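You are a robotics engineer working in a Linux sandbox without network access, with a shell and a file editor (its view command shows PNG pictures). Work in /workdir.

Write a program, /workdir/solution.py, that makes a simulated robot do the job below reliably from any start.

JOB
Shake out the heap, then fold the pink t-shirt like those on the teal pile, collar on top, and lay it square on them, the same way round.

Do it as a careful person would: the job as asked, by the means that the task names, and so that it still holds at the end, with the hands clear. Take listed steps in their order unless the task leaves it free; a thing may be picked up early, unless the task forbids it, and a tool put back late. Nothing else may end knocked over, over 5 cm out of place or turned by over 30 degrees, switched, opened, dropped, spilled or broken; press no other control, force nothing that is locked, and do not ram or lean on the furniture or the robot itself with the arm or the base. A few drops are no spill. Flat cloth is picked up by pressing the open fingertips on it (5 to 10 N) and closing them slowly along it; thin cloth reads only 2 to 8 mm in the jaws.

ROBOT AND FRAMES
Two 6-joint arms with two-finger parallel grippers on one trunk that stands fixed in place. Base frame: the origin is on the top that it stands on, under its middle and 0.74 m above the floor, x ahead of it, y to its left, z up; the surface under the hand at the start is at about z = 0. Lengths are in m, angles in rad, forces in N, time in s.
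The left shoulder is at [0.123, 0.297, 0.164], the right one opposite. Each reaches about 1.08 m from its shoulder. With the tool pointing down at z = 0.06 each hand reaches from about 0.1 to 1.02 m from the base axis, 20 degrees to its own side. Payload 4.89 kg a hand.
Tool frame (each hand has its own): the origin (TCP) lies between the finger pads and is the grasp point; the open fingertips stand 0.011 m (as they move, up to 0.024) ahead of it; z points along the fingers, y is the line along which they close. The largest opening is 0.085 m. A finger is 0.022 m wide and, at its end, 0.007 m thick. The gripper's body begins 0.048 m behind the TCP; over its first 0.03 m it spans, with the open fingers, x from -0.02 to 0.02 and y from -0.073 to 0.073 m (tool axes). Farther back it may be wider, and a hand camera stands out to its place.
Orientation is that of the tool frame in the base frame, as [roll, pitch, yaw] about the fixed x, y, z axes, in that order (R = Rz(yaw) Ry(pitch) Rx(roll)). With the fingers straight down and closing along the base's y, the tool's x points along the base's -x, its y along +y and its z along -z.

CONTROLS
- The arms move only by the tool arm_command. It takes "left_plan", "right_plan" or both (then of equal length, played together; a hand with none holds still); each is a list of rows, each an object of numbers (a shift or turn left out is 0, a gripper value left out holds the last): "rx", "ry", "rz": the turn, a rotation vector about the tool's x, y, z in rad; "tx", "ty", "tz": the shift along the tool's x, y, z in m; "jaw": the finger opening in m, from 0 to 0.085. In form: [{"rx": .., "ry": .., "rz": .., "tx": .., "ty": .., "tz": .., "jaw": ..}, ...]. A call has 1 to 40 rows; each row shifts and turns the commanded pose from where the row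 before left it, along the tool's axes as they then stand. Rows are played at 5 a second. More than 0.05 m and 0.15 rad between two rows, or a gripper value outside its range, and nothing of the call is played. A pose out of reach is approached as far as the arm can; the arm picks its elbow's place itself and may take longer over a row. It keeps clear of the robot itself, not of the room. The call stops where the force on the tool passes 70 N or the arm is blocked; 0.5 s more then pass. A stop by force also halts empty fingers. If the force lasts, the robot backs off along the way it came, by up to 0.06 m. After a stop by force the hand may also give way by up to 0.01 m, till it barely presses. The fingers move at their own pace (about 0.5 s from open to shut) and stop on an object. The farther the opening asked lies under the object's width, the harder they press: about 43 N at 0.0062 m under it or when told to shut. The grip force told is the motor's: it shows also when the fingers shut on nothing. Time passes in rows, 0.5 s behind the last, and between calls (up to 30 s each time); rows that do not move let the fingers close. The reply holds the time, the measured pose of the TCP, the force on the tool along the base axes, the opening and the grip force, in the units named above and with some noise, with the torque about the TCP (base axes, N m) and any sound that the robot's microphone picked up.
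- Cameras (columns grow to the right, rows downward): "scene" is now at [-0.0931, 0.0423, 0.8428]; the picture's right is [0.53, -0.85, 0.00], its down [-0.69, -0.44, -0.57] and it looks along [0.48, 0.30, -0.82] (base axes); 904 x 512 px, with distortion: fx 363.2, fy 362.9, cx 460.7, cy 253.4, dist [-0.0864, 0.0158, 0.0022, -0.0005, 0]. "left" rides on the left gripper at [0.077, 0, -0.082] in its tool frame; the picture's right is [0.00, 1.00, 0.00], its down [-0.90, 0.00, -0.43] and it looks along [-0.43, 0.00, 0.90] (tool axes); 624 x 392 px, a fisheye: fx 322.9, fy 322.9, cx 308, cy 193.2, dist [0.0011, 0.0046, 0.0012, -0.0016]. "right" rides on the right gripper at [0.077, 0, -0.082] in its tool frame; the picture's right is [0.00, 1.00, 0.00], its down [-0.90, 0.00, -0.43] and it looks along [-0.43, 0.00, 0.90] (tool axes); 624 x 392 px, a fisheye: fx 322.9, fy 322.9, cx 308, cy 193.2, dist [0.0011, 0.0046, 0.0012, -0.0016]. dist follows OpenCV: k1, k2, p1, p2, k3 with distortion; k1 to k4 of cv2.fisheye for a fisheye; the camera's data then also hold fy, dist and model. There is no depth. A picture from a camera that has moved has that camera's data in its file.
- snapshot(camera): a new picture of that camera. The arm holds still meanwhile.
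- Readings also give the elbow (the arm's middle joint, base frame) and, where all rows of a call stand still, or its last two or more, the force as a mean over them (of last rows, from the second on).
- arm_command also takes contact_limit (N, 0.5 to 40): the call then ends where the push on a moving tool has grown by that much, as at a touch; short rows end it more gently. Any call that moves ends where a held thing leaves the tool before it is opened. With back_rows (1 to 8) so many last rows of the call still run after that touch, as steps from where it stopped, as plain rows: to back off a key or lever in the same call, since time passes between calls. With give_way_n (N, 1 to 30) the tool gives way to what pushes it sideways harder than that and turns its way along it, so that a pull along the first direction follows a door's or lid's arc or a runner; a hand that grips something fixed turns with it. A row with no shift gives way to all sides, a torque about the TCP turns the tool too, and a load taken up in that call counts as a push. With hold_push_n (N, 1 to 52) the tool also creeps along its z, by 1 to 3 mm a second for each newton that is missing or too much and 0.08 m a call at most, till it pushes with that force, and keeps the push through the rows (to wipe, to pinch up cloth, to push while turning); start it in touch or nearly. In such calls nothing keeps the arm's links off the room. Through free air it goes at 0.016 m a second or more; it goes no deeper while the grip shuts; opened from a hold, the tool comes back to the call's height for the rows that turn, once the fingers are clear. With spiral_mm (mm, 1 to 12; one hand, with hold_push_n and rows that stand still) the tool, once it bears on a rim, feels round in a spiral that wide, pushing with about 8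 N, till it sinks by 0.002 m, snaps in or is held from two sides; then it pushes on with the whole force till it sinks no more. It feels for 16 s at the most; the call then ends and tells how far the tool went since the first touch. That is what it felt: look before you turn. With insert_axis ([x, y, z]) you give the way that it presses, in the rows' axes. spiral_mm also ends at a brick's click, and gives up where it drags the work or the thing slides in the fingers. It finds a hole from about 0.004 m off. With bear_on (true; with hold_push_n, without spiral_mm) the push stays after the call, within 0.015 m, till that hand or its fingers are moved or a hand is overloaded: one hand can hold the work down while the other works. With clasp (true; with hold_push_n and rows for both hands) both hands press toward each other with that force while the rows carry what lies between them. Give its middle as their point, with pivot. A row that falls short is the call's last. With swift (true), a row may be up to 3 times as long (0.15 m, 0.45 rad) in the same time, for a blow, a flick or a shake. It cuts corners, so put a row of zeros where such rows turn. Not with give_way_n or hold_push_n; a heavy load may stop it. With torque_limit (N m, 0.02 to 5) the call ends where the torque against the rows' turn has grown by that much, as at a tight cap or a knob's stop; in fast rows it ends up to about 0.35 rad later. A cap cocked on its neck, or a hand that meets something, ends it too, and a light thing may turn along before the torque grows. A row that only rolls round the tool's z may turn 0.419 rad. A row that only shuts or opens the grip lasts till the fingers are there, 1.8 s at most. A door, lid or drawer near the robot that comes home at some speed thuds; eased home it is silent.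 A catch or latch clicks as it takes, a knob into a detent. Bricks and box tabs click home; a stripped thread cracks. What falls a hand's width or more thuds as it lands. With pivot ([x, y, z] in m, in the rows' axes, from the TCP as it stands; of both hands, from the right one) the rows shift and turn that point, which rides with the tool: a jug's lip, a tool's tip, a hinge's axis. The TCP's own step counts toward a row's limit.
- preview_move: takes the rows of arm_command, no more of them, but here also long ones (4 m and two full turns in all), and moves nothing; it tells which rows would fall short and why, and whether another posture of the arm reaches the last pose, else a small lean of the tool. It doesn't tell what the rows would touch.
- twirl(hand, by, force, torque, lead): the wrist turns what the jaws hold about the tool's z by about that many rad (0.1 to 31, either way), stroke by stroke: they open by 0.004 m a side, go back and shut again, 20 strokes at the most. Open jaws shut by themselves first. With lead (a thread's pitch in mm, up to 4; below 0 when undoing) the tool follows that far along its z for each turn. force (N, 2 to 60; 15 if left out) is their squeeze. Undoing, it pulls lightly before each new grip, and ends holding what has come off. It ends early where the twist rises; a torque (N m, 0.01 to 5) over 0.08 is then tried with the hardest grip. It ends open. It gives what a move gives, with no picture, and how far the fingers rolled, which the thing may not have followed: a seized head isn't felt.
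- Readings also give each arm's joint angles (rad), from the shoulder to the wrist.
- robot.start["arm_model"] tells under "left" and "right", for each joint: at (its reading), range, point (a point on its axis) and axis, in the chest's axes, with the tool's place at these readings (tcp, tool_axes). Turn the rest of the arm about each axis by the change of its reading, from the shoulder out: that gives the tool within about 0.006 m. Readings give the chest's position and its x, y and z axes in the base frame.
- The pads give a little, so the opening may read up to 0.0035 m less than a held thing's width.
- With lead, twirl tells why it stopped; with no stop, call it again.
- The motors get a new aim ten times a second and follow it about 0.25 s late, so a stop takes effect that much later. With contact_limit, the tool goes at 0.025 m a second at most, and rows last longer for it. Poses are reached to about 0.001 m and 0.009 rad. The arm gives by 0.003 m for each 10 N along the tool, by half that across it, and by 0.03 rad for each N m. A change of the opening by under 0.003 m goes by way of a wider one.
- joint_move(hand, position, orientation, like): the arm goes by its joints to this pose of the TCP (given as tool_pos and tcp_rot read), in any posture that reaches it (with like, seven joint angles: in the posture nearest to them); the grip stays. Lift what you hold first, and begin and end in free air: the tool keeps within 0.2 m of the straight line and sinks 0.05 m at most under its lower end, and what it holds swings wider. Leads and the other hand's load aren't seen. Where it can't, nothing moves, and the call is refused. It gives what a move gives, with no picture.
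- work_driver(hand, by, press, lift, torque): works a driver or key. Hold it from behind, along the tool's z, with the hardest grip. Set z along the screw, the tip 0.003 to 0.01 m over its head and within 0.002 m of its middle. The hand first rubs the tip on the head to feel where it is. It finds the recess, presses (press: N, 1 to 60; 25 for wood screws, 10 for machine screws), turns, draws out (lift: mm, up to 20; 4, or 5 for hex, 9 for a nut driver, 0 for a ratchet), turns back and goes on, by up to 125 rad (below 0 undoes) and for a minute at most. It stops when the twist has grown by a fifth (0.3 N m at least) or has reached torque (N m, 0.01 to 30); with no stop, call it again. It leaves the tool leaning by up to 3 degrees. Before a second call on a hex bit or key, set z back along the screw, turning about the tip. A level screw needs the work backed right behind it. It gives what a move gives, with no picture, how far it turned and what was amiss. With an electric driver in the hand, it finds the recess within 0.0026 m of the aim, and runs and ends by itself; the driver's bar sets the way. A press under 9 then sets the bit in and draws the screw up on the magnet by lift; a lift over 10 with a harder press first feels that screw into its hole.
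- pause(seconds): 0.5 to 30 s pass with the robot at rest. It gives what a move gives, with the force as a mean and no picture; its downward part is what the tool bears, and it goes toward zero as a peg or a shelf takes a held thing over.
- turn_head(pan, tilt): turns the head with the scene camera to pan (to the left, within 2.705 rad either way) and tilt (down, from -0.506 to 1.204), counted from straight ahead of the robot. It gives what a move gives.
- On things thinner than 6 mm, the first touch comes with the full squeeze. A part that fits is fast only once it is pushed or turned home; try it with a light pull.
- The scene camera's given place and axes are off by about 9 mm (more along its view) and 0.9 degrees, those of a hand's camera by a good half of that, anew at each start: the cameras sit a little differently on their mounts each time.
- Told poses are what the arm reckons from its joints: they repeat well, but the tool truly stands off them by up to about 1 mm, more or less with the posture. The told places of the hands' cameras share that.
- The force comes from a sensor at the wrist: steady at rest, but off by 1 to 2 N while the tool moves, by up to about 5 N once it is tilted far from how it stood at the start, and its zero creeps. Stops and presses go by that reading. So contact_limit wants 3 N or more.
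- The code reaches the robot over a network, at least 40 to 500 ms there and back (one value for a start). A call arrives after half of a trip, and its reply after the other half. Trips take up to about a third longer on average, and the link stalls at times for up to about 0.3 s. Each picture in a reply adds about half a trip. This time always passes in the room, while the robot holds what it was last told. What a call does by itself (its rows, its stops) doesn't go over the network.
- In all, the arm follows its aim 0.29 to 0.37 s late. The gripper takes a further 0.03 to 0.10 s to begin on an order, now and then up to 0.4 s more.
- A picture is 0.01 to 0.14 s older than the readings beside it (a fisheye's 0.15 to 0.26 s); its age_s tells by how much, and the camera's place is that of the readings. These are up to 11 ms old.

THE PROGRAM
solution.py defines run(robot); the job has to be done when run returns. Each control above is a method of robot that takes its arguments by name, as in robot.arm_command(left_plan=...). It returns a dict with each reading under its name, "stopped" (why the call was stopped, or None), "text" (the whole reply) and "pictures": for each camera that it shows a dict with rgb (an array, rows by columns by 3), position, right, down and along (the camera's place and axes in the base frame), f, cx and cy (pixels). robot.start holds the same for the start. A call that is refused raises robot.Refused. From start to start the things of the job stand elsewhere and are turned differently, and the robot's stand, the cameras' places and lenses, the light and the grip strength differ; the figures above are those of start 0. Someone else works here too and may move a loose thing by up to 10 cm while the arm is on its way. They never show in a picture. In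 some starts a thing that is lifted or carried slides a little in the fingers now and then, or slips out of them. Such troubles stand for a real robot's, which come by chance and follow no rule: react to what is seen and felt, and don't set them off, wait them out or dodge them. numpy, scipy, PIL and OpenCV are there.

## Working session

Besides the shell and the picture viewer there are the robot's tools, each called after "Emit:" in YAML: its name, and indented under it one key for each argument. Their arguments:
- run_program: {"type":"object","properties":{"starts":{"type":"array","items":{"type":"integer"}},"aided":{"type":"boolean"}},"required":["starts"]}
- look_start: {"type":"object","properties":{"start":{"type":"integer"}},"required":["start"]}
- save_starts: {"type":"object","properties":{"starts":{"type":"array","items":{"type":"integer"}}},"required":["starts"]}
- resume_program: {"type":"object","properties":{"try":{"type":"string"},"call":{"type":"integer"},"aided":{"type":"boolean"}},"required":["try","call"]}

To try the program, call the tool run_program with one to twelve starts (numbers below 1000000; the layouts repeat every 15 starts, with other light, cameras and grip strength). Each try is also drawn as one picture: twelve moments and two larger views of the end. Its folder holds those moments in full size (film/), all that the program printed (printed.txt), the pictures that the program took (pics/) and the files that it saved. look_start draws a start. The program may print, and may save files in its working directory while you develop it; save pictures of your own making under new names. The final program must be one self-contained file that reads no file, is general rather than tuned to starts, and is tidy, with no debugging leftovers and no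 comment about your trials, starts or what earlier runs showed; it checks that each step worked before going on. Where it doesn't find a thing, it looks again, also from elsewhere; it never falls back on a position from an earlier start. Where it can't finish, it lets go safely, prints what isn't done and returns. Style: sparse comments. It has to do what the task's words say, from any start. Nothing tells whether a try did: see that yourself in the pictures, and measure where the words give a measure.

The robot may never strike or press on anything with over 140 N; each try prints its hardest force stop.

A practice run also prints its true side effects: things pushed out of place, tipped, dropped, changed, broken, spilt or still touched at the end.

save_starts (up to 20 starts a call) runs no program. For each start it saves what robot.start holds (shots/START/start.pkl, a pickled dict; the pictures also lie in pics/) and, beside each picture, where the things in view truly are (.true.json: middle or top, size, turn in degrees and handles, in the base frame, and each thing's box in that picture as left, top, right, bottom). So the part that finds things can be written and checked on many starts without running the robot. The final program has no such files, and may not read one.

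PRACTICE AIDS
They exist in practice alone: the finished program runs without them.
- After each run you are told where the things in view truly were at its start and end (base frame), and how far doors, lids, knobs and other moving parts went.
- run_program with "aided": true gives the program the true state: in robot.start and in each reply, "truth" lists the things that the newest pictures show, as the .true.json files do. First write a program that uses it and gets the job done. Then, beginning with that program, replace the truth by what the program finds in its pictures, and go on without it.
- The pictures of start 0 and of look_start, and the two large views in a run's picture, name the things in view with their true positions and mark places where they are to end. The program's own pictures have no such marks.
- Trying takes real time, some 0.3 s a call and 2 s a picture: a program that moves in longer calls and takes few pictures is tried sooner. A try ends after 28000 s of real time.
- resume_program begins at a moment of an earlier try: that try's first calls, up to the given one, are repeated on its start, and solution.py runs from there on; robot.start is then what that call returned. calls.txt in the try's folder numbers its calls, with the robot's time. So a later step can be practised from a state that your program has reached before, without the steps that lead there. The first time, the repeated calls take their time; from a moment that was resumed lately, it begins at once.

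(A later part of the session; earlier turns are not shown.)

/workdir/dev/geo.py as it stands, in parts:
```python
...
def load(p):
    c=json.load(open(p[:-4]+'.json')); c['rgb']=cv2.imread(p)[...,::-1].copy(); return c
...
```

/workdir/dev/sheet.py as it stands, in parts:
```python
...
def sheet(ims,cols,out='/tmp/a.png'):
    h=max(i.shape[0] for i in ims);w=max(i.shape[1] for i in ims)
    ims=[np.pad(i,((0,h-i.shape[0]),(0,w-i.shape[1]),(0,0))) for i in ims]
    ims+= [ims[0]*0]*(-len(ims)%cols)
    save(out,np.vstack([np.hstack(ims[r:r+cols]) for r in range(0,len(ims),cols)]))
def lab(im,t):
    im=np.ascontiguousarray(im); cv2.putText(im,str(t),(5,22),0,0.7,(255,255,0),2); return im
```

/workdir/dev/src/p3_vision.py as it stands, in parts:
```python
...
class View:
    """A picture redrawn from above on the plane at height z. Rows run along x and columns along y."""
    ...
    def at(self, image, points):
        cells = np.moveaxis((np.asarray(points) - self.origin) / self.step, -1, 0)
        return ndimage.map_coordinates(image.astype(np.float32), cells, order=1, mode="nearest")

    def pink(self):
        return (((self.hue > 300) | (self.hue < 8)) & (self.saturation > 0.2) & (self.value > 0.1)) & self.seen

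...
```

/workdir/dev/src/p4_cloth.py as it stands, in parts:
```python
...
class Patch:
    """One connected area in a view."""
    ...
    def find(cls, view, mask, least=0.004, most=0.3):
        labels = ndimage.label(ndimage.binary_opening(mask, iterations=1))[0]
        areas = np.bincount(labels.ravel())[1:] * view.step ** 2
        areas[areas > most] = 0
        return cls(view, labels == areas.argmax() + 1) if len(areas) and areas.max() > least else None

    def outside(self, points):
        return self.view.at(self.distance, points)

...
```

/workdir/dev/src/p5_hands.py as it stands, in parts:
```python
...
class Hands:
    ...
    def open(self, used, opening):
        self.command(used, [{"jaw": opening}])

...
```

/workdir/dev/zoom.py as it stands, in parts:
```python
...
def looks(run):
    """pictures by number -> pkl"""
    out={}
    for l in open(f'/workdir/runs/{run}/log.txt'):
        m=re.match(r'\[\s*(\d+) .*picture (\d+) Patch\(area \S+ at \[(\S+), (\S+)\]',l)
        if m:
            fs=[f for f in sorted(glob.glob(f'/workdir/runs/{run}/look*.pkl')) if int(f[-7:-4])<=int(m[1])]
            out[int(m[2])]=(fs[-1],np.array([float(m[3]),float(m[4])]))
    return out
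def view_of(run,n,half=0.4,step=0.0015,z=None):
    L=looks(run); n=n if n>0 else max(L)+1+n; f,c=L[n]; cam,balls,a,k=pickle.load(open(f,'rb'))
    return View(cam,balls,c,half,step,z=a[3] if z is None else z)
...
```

```bash
cd /workdir/runs; grep -n -B4 -A2 "still_there False" 016_start14/log.txt 016_start1/log.txt | cut -c1-260; ls 016_start14/pics | tail -40 | tr '\n' ' '; ls 016_start1/pics | tail -40 | tr '\n' ' '; cat /workdir/dev/geo.py | head -30; cat /workdir/dev/sheet.py
```

```text
016_start14/log.txt-116-[ 99  138.6]   > stack Patch(area 0.0681 at [0.408, -0.318] cut 0.000) [0.194, -0.317, 3.147]
016_start14/log.txt-117-[101  138.6]     chose carry the shirt to the pile (None, Route(26 cost 0.336 strain 0.0005)) failed 8 cpu 9.5
016_start14/log.txt-118-[101  138.6]     > take Route(26 cost 0.336 strain 0.0005) [1.0, 1.0] Patch(area 0.0681 at [0.408, -0.318] cut 0.000) 0.0500
016_start14/log.txt-119-[102  152.3]       cmd 15 {} stop None gap [50.4, 50.4] F [-1.0, -0.0, -0.0] [0.0, 0.0, 0.0] at [[0.41, -0.26, 0.13, -1.59, 0.02, 0.0], [0.41, -0.38, 0.13, 1.56, 0.01, 0.21]]
016_start14/log.txt:120:[104  152.3]       < still_there False cpu 0.0
016_start14/log.txt-121-[104  152.3]     ! take Moved('the shirt was moved')
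016_start14/log.txt-122-[104  152.3]   ! stack Moved('the shirt was moved')
--
016_start14/log.txt-134-[113  158.8]     preview says short left hand would fall short: row 6, 10, 14, 16, 17, 18, 19, 20 (row 6: the arm would meet the other arm; short by 0.1 m and 0.192 rad; another posture of the arm reaches the last pose) right hand would
016_start14/log.txt-135-[116  158.8]     chose carry the shirt to the pile (None, Route(26 cost 0.323 strain 0.0004)) failed 6 cpu 6.3
016_start14/log.txt-136-[116  158.8]     > take Route(26 cost 0.323 strain 0.0004) [1.0, 1.0] Patch(area 0.0682 at [0.406, -0.325] cut 0.000) 0.0500
016_start14/log.txt-137-[117  168.6]       cmd 10 {} stop None gap [50.4, 49.9] F [-0.0, 0.0, 1.0] [-0.0, 0.0, 0.0] at [[0.41, -0.27, 0.13, -1.58, 0.04, 0.01], [0.41, -0.39, 0.13, 1.56, 0.03, 0.21]]
016_start14/log.txt:138:[118  168.6]       < still_there False cpu 0.0
016_start14/log.txt-139-[118  168.6]     ! take Moved('the shirt was moved')
016_start14/log.txt-140-[118  168.6]   ! stack Moved('the shirt was moved')
--
016_start14/log.txt-152-[127  174.3]     preview says short left hand would fall short: row 6, 8, 14, 16, 17, 18, 19, 20 (row 6: the arm would meet the other arm; short by 0.088 m and 0.07 rad; another posture of the arm reaches the last pose) right hand would
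016_start14/log.txt-153-[130  174.3]     chose carry the shirt to the pile (None, Route(29 cost 0.367 strain 0.0002)) failed 5 cpu 4.9
016_start14/log.txt-154-[130  174.3]     > take Route(29 cost 0.367 strain 0.0002) [1.0, 1.0] Patch(area 0.0681 at [0.407, -0.325] cut 0.000) 0.0500
016_start14/log.txt-155-[131  185.6]       cmd 24 {} stop None gap [50.4, 49.9] F [-0.0, 0.0, 0.0] [-0.0, -0.0, 0.0] at [[0.41, -0.27, 0.13, -1.58, 0.17, -0.01], [0.41, -0.39, 0.13, -1.54, -0.26, -0.02]]
016_start14/log.txt:156:[132  185.6]       < still_there False cpu 0.0
016_start14/log.txt-157-[132  185.6]     ! take Moved('the shirt was moved')
016_start14/log.txt-158-[132  185.6]   ! stack Moved('the shirt was moved')
--
016_start14/log.txt-169-[140  191.1]     preview says short left hand would fall short: row 3, 5, 7, 12, 13, 14, 15, 16, 17 (row 3: the arm would meet the other arm; short by 0.072 m and 0.122 rad; another posture of the arm reaches the last pose) right hand w
016_start14/log.txt-170-[140  191.1]     chose carry the shirt to the pile (None, Route(27 cost 0.378 strain 0.0023)) failed 4 cpu 2.3
016_start14/log.txt-171-[140  191.1]     > take Route(27 cost 0.378 strain 0.0023) [1.0, 1.0] Patch(area 0.0683 at [0.418, -0.312] cut 0.000) 0.0500
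016_start14/log.txt-172-[141  199.3]       cmd 24 {} stop None gap [50.4, 50.4] F [-0.0, 1.0, 0.0] [-0.0, 0.0, 0.0] at [[0.42, -0.26, 0.13, -1.58, -0.02, -0.0], [0.42, -0.38, 0.13, 1.54, 0.03, 0.17]]
016_start14/log.txt:173:[143  199.3]       < still_there False cpu 0.0
016_start14/log.txt-174-[143  199.3]     ! take Moved('the shirt was moved')
016_start14/log.txt-175-[143  199.3]   ! stack Moved('the shirt was moved')
--
016_start1/log.txt-110-[ 87  125.5]   > stack Patch(area 0.0614 at [0.36, 0.087] cut 0.000) [0.571, 0.104, 0.082]
016_start1/log.txt-111-[ 88  125.5]     chose carry the shirt to the pile (None, Route(28 cost 0.744 strain 0.0072)) failed 3 cpu 1.4
016_start1/log.txt-112-[ 88  125.5]     > take Route(28 cost 0.744 strain 0.0072) [1.0, 1.0] Patch(area 0.0614 at [0.36, 0.087] cut 0.000) 0.0500
016_start1/log.txt-113-[ 89  130.8]       cmd 15 {} stop None gap [50.5, 50.5] F [-1.0, 0.0, 1.0] [0.0, -0.0, 0.0] at [[0.35, 0.14, 0.13, 1.62, -0.32, -0.0], [0.36, 0.04, 0.13, 1.63, 0.23, 0.01]]
016_start1/log.txt:114:[ 90  130.8]       < still_there False cpu 0.0
016_start1/log.txt-115-[ 90  130.8]     ! take Moved('the shirt was moved')
016_start1/log.txt-116-[ 90  130.8]   ! stack Moved('the shirt was moved')
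056_right.json 056_right.png 059_right.json 059_right.png 066_left.json 066_left.png 067_right.json 067_right.png 082_right.json 082_right.png 087_left.json 087_left.png 088_right.json 088_right.png 098_right.json 098_right.png 105_left.json 105_left.png 107_right.json 107_right.png 116_right.json 116_right.png 122_left.json 122_left.png 123_right.json 123_right.png 128_right.json 128_right.png 138_left.json 138_left.png 144_right.json 144_right.png 154_left.json 154_left.png 160_right.json 160_right.png 166_left.json 166_left.png 167_right.json 167_right.png 013_right.json 013_right.png 017_right.json 017_right.png 021_left.json 021_left.png 026_left.json 026_left.png 027_right.json 027_right.png 044_right.json 044_right.png 048_left.json 048_left.png 049_right.json 049_right.png 067_left.json 067_left.png 073_left.json 073_left.png 074_right.json 074_right.png 085_left.json 085_left.png 093_left.json 093_left.png 094_right.json 094_right.png 105_left.json 105_left.png 108_left.json 108_left.png 114_left.json 114_left.png 120_left.json 120_left.png 121_right.json 121_right.png 132_right.json 132_right.png import numpy as np, cv2, json, pickle
def project(cam, pts):
    pts=np.asarray(pts,float)
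    d=pts-np.asarray(cam['position'])
    x,y,z=d@np.asarray(cam['right']),d@np.asarray(cam['down']),d@np.asarray(cam['along'])
    k=cam['dist']
    if cam['model']=='fisheye':
        r=np.hypot(x,y)+1e-12; t=np.arctan2(r,z); t2=t*t
        s=t*(1+t2*(k[0]+t2*(k[1]+t2*(k[2]+t2*k[3]))))/r
        u,v=x*s,y*s; ok=t<1.15
    else:
        zz=np.maximum(z,1e-6); a,b=x/zz,y/zz; r2=a*a+b*b
        ok=(z>0.02)&(r2<2.6); r2=np.minimum(r2,3)
        g=1+r2*(k[0]+r2*(k[1]+r2*k[4]))
        u=a*g+2*k[2]*a*b+k[3]*(r2+2*a*a); v=b*g+k[2]*(r2+2*b*b)+2*k[3]*a*b
    u=np.where(ok,cam['f']*u+cam['cx'],-1e4); v=np.where(ok,cam['fy']*v+cam['cy'],-1e4)
    return np.stack([u,v],-1)
def load(p):
    c=json.load(open(p[:-4]+'.json')); c['rgb']=cv2.imread(p)[...,::-1].copy(); return c
def ortho(cam,x0=-0.3,x1=1.1,y0=-1.1,y1=1.1,res=0.002,z=0.0):
    xs=np.arange(x1,x0,-res); ys=np.arange(y1,y0,-res)
    P=np.stack([*np.meshgrid(xs,ys,indexing='ij'),np.full((len(xs),len(ys)),z)],-1)
    uv=project(cam,P).astype(np.float32)
    return cv2.remap(cam['rgb'],uv[...,0],uv[...,1],cv2.INTER_CUBIC)
def grid(im,x1=1.1,y1=1.1,res=0.002,step=0.1):
    im=im.copy()
    for x in np.arange(-1,1.5,step):
        for y in np.arange(-1.5,1.5,step):
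            p=(int(round((y1-y)/res)),int(round((x1-x)/res)))
            big=abs(x/0.5-round(x/0.5))<1e-3 and abs(y/0.5-round(y/0.5))<1e-3
import sys,glob
from geo import *
def sheet(ims,cols,out='/tmp/a.png'):
    h=max(i.shape[0] for i in ims);w=max(i.shape[1] for i in ims)
    ims=[np.pad(i,((0,h-i.shape[0]),(0,w-i.shape[1]),(0,0))) for i in ims]
    ims+= [ims[0]*0]*(-len(ims)%cols)
    save(out,np.vstack([np.hstack(ims[r:r+cols]) for r in range(0,len(ims),cols)]))
def lab(im,t):
    im=np.ascontiguousarray(im); cv2.putText(im,str(t),(5,22),0,0.7,(255,255,0),2); return im
```

```bash
cd /workdir/dev; cat > /tmp/t.py <<'E'
import sys; sys.path.insert(0,'/workdir/dev')
from zoom import *
from geo import load
ims=[]
for run,n,pics in [('016_start14',6,['105_left','107_right','138_left']),('016_start1',6,['093_left','094_right'])]:
    L=looks(run)
    for p in pics:
        cam=load(f'/workdir/runs/{run}/pics/{p}.png'); cam['position']=np.array(cam['position'])
        ims.append(lab(cam['rgb'].copy(),run+p))
sheet(ims,3)
E
python /tmp/t.py
```

```text
(no output)
```

View /tmp/a.png

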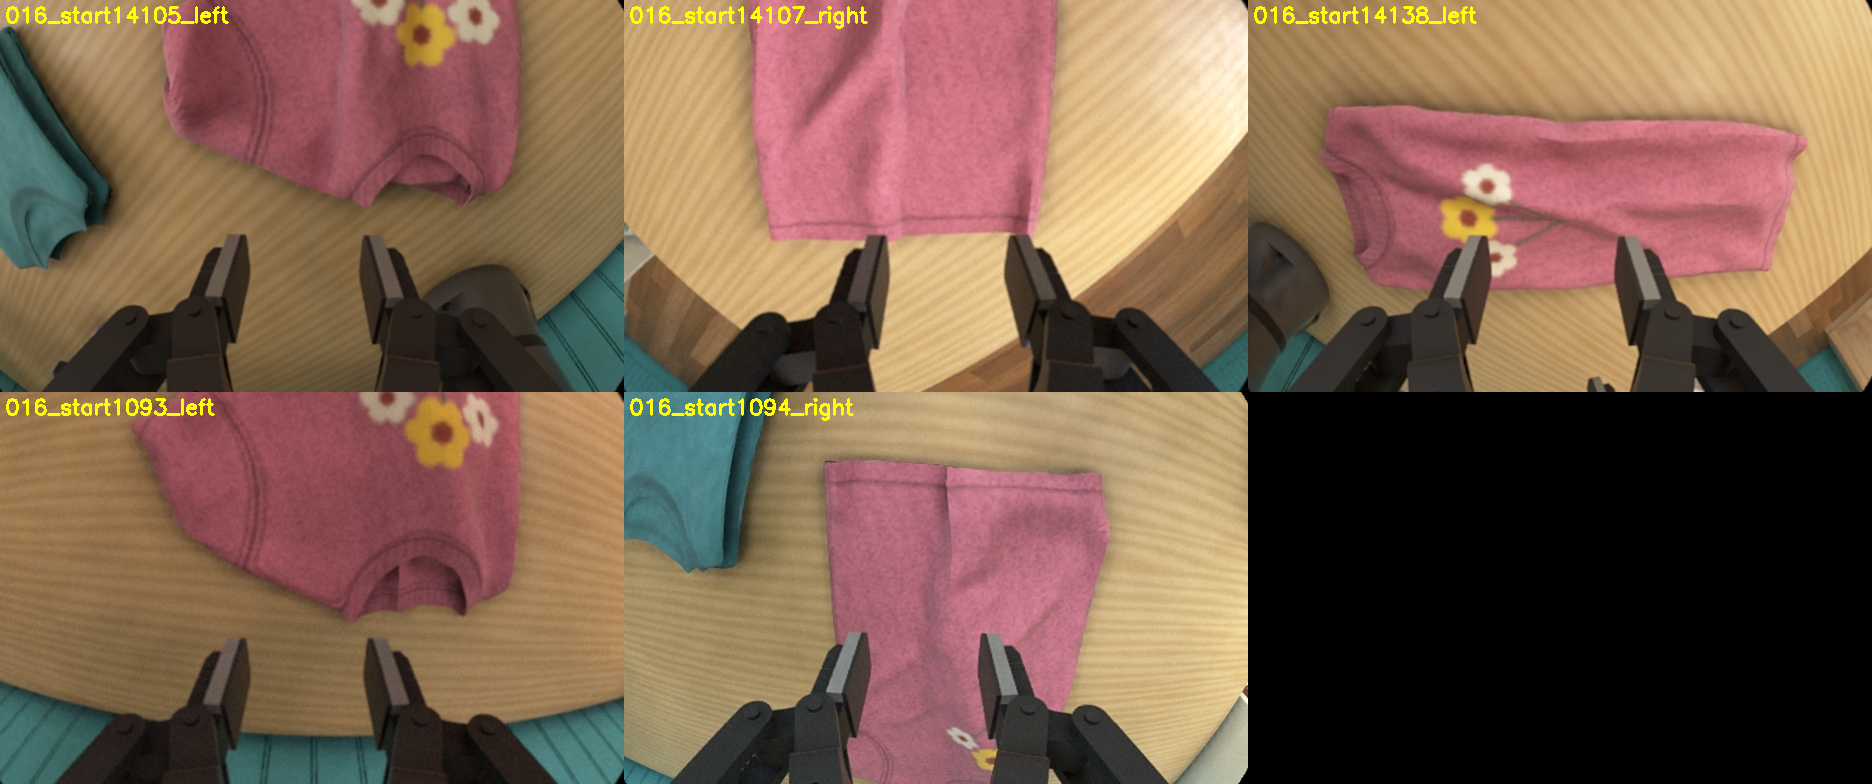

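```bash
cd /workdir/dev; sed -i "s/\['105_left','107_right','138_left'\]/['122_left','123_right','154_left']/; s/\['093_left','094_right'\]/['108_left','120_left','121_right']/" /tmp/t.py; python /tmp/t.py
```

```text
(no output)
```

View /tmp/a.png

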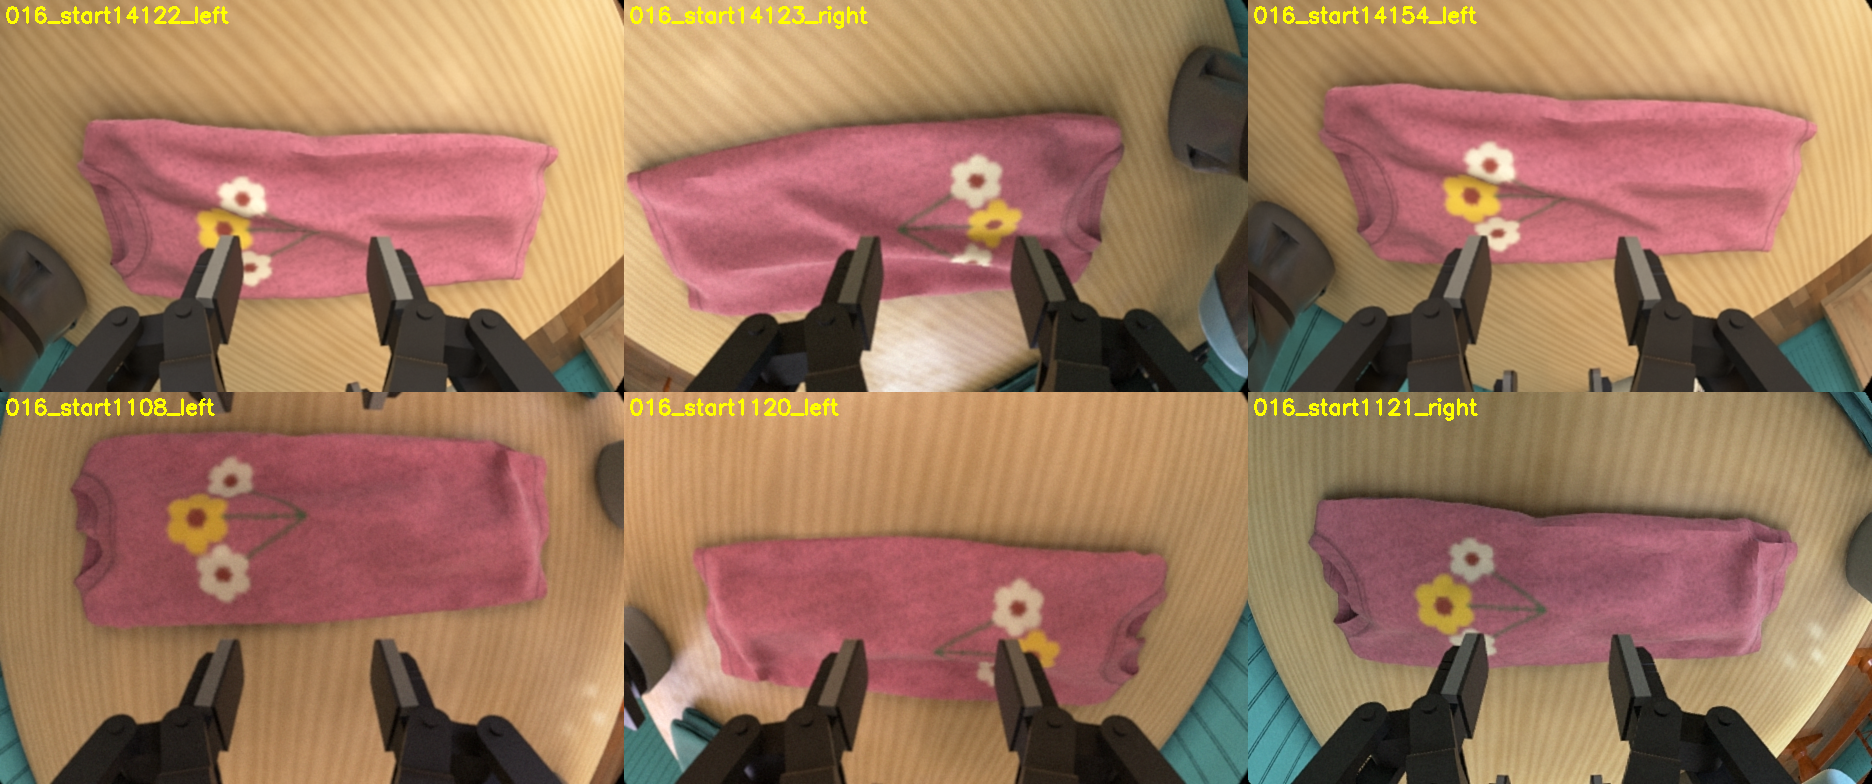

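```bash
cd /workdir/dev; cat > /tmp/t.py <<'E'
import sys; sys.path.insert(0,'/workdir/dev')
from zoom import *
from geo import load
import re
for run,p,st in [('016_start14','123_right',[0.41,-0.38]),('016_start1','108_left',[0.35,0.14])]:
    call=104 if run.endswith('14') else 90
    n=[int(m[2]) for l in open(f'/workdir/runs/{run}/log.txt') if (m:=re.match(r'\[\s*(\d+) .*picture (\d+)',l)) and int(m[1])<call][-1]
    v=view_of(run,n); cloth=Patch.find(v,v.pink())
    cam=load(f'/workdir/runs/{run}/pics/{p}.png'); cam['position']=np.array(cam['position'])
    view=View(cam,[],st,0.1,0.003); out=cloth.outside(view.xy)
    wood = view.seen & (abs(view.hue - 36) < 14) & (view.saturation > 0.2) & (view.value > 0.2)
    prt=v.at(ndimage.binary_dilation(cloth.mask&~cloth.plain,iterations=12),view.xy)>0.5
    print(run,(wood&(out<-0.022)).sum(),'of them on the print',(wood&(out<-0.022)&prt).sum(),'limit',0.06*view.seen.sum())
E
python /tmp/t.py; cd ../runs; for r in 016_start*; do echo $r $(grep -E "> (fold_side|stack|lift_two)|hold_push" $r/log.txt | sed -E 's/.*> (fold_side|stack|lift_two).*/|\1/; s/.*gap (\[[^]]*\]).*/\1/' | tr '\n' ' '); done | cut -c1-330
```

```text
016_start14 363 of them on the print 299 limit 261.36
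016_start1 267 of them on the print 267 limit 261.36
016_start0 |lift_two [1.7, 3.2] |lift_two [2.9, 3.5] |fold_side [2.9, 4.9] |fold_side [3.2, 2.0] |stack [4.3, 4.1]
016_start1 |lift_two [3.3, 2.0] |lift_two [3.6, 2.3] |fold_side [4.3, 2.0] |fold_side [2.0, 4.3] |stack |stack [2.0, 6.3]
016_start11 |lift_two [3.1, 4.1] |lift_two [3.6, 3.6] |fold_side [3.1, 6.0] |fold_side [4.3, 3.1]
016_start12 |lift_two [1.7, 3.1] |lift_two [2.5, 3.1] |fold_side [4.8, 3.1] |fold_side [3.1, 3.6] |stack [6.4, 4.5]
016_start14 |lift_two [2.1, 3.9] |lift_two [2.3, 3.7] |fold_side [5.3, 2.8] |fold_side [4.4, 3.2] |stack |stack |stack |stack
016_start5 |lift_two [2.3, 2.9] |lift_two [3.5, 4.9] |lift_two [4.3, 6.7] |lift_two [6.1, 4.3] |lift_two [5.5, 3.5] |lift_two [6.7, 6.4] |lift_two [3.2, 4.1] |lift_two [2.0, 6.1]
016_start7 |lift_two [2.3, 4.0] |lift_two [3.2, 8.5] |fold_side [4.4, 4.4] |fold_side [5.2, 4.4] |stack [6.0, 6.8] |lift_two [4.8, 6.8] |lift_two [8.1, 7.5] |lift_two [2.9, 6.4]
016_start8 |lift_two [4.9, 3.2] |lift_two [4.9, 3.6] |fold_side [5.2, 4.9] |fold_side [2.0, 4.9] |stack [6.8, 5.9]
```

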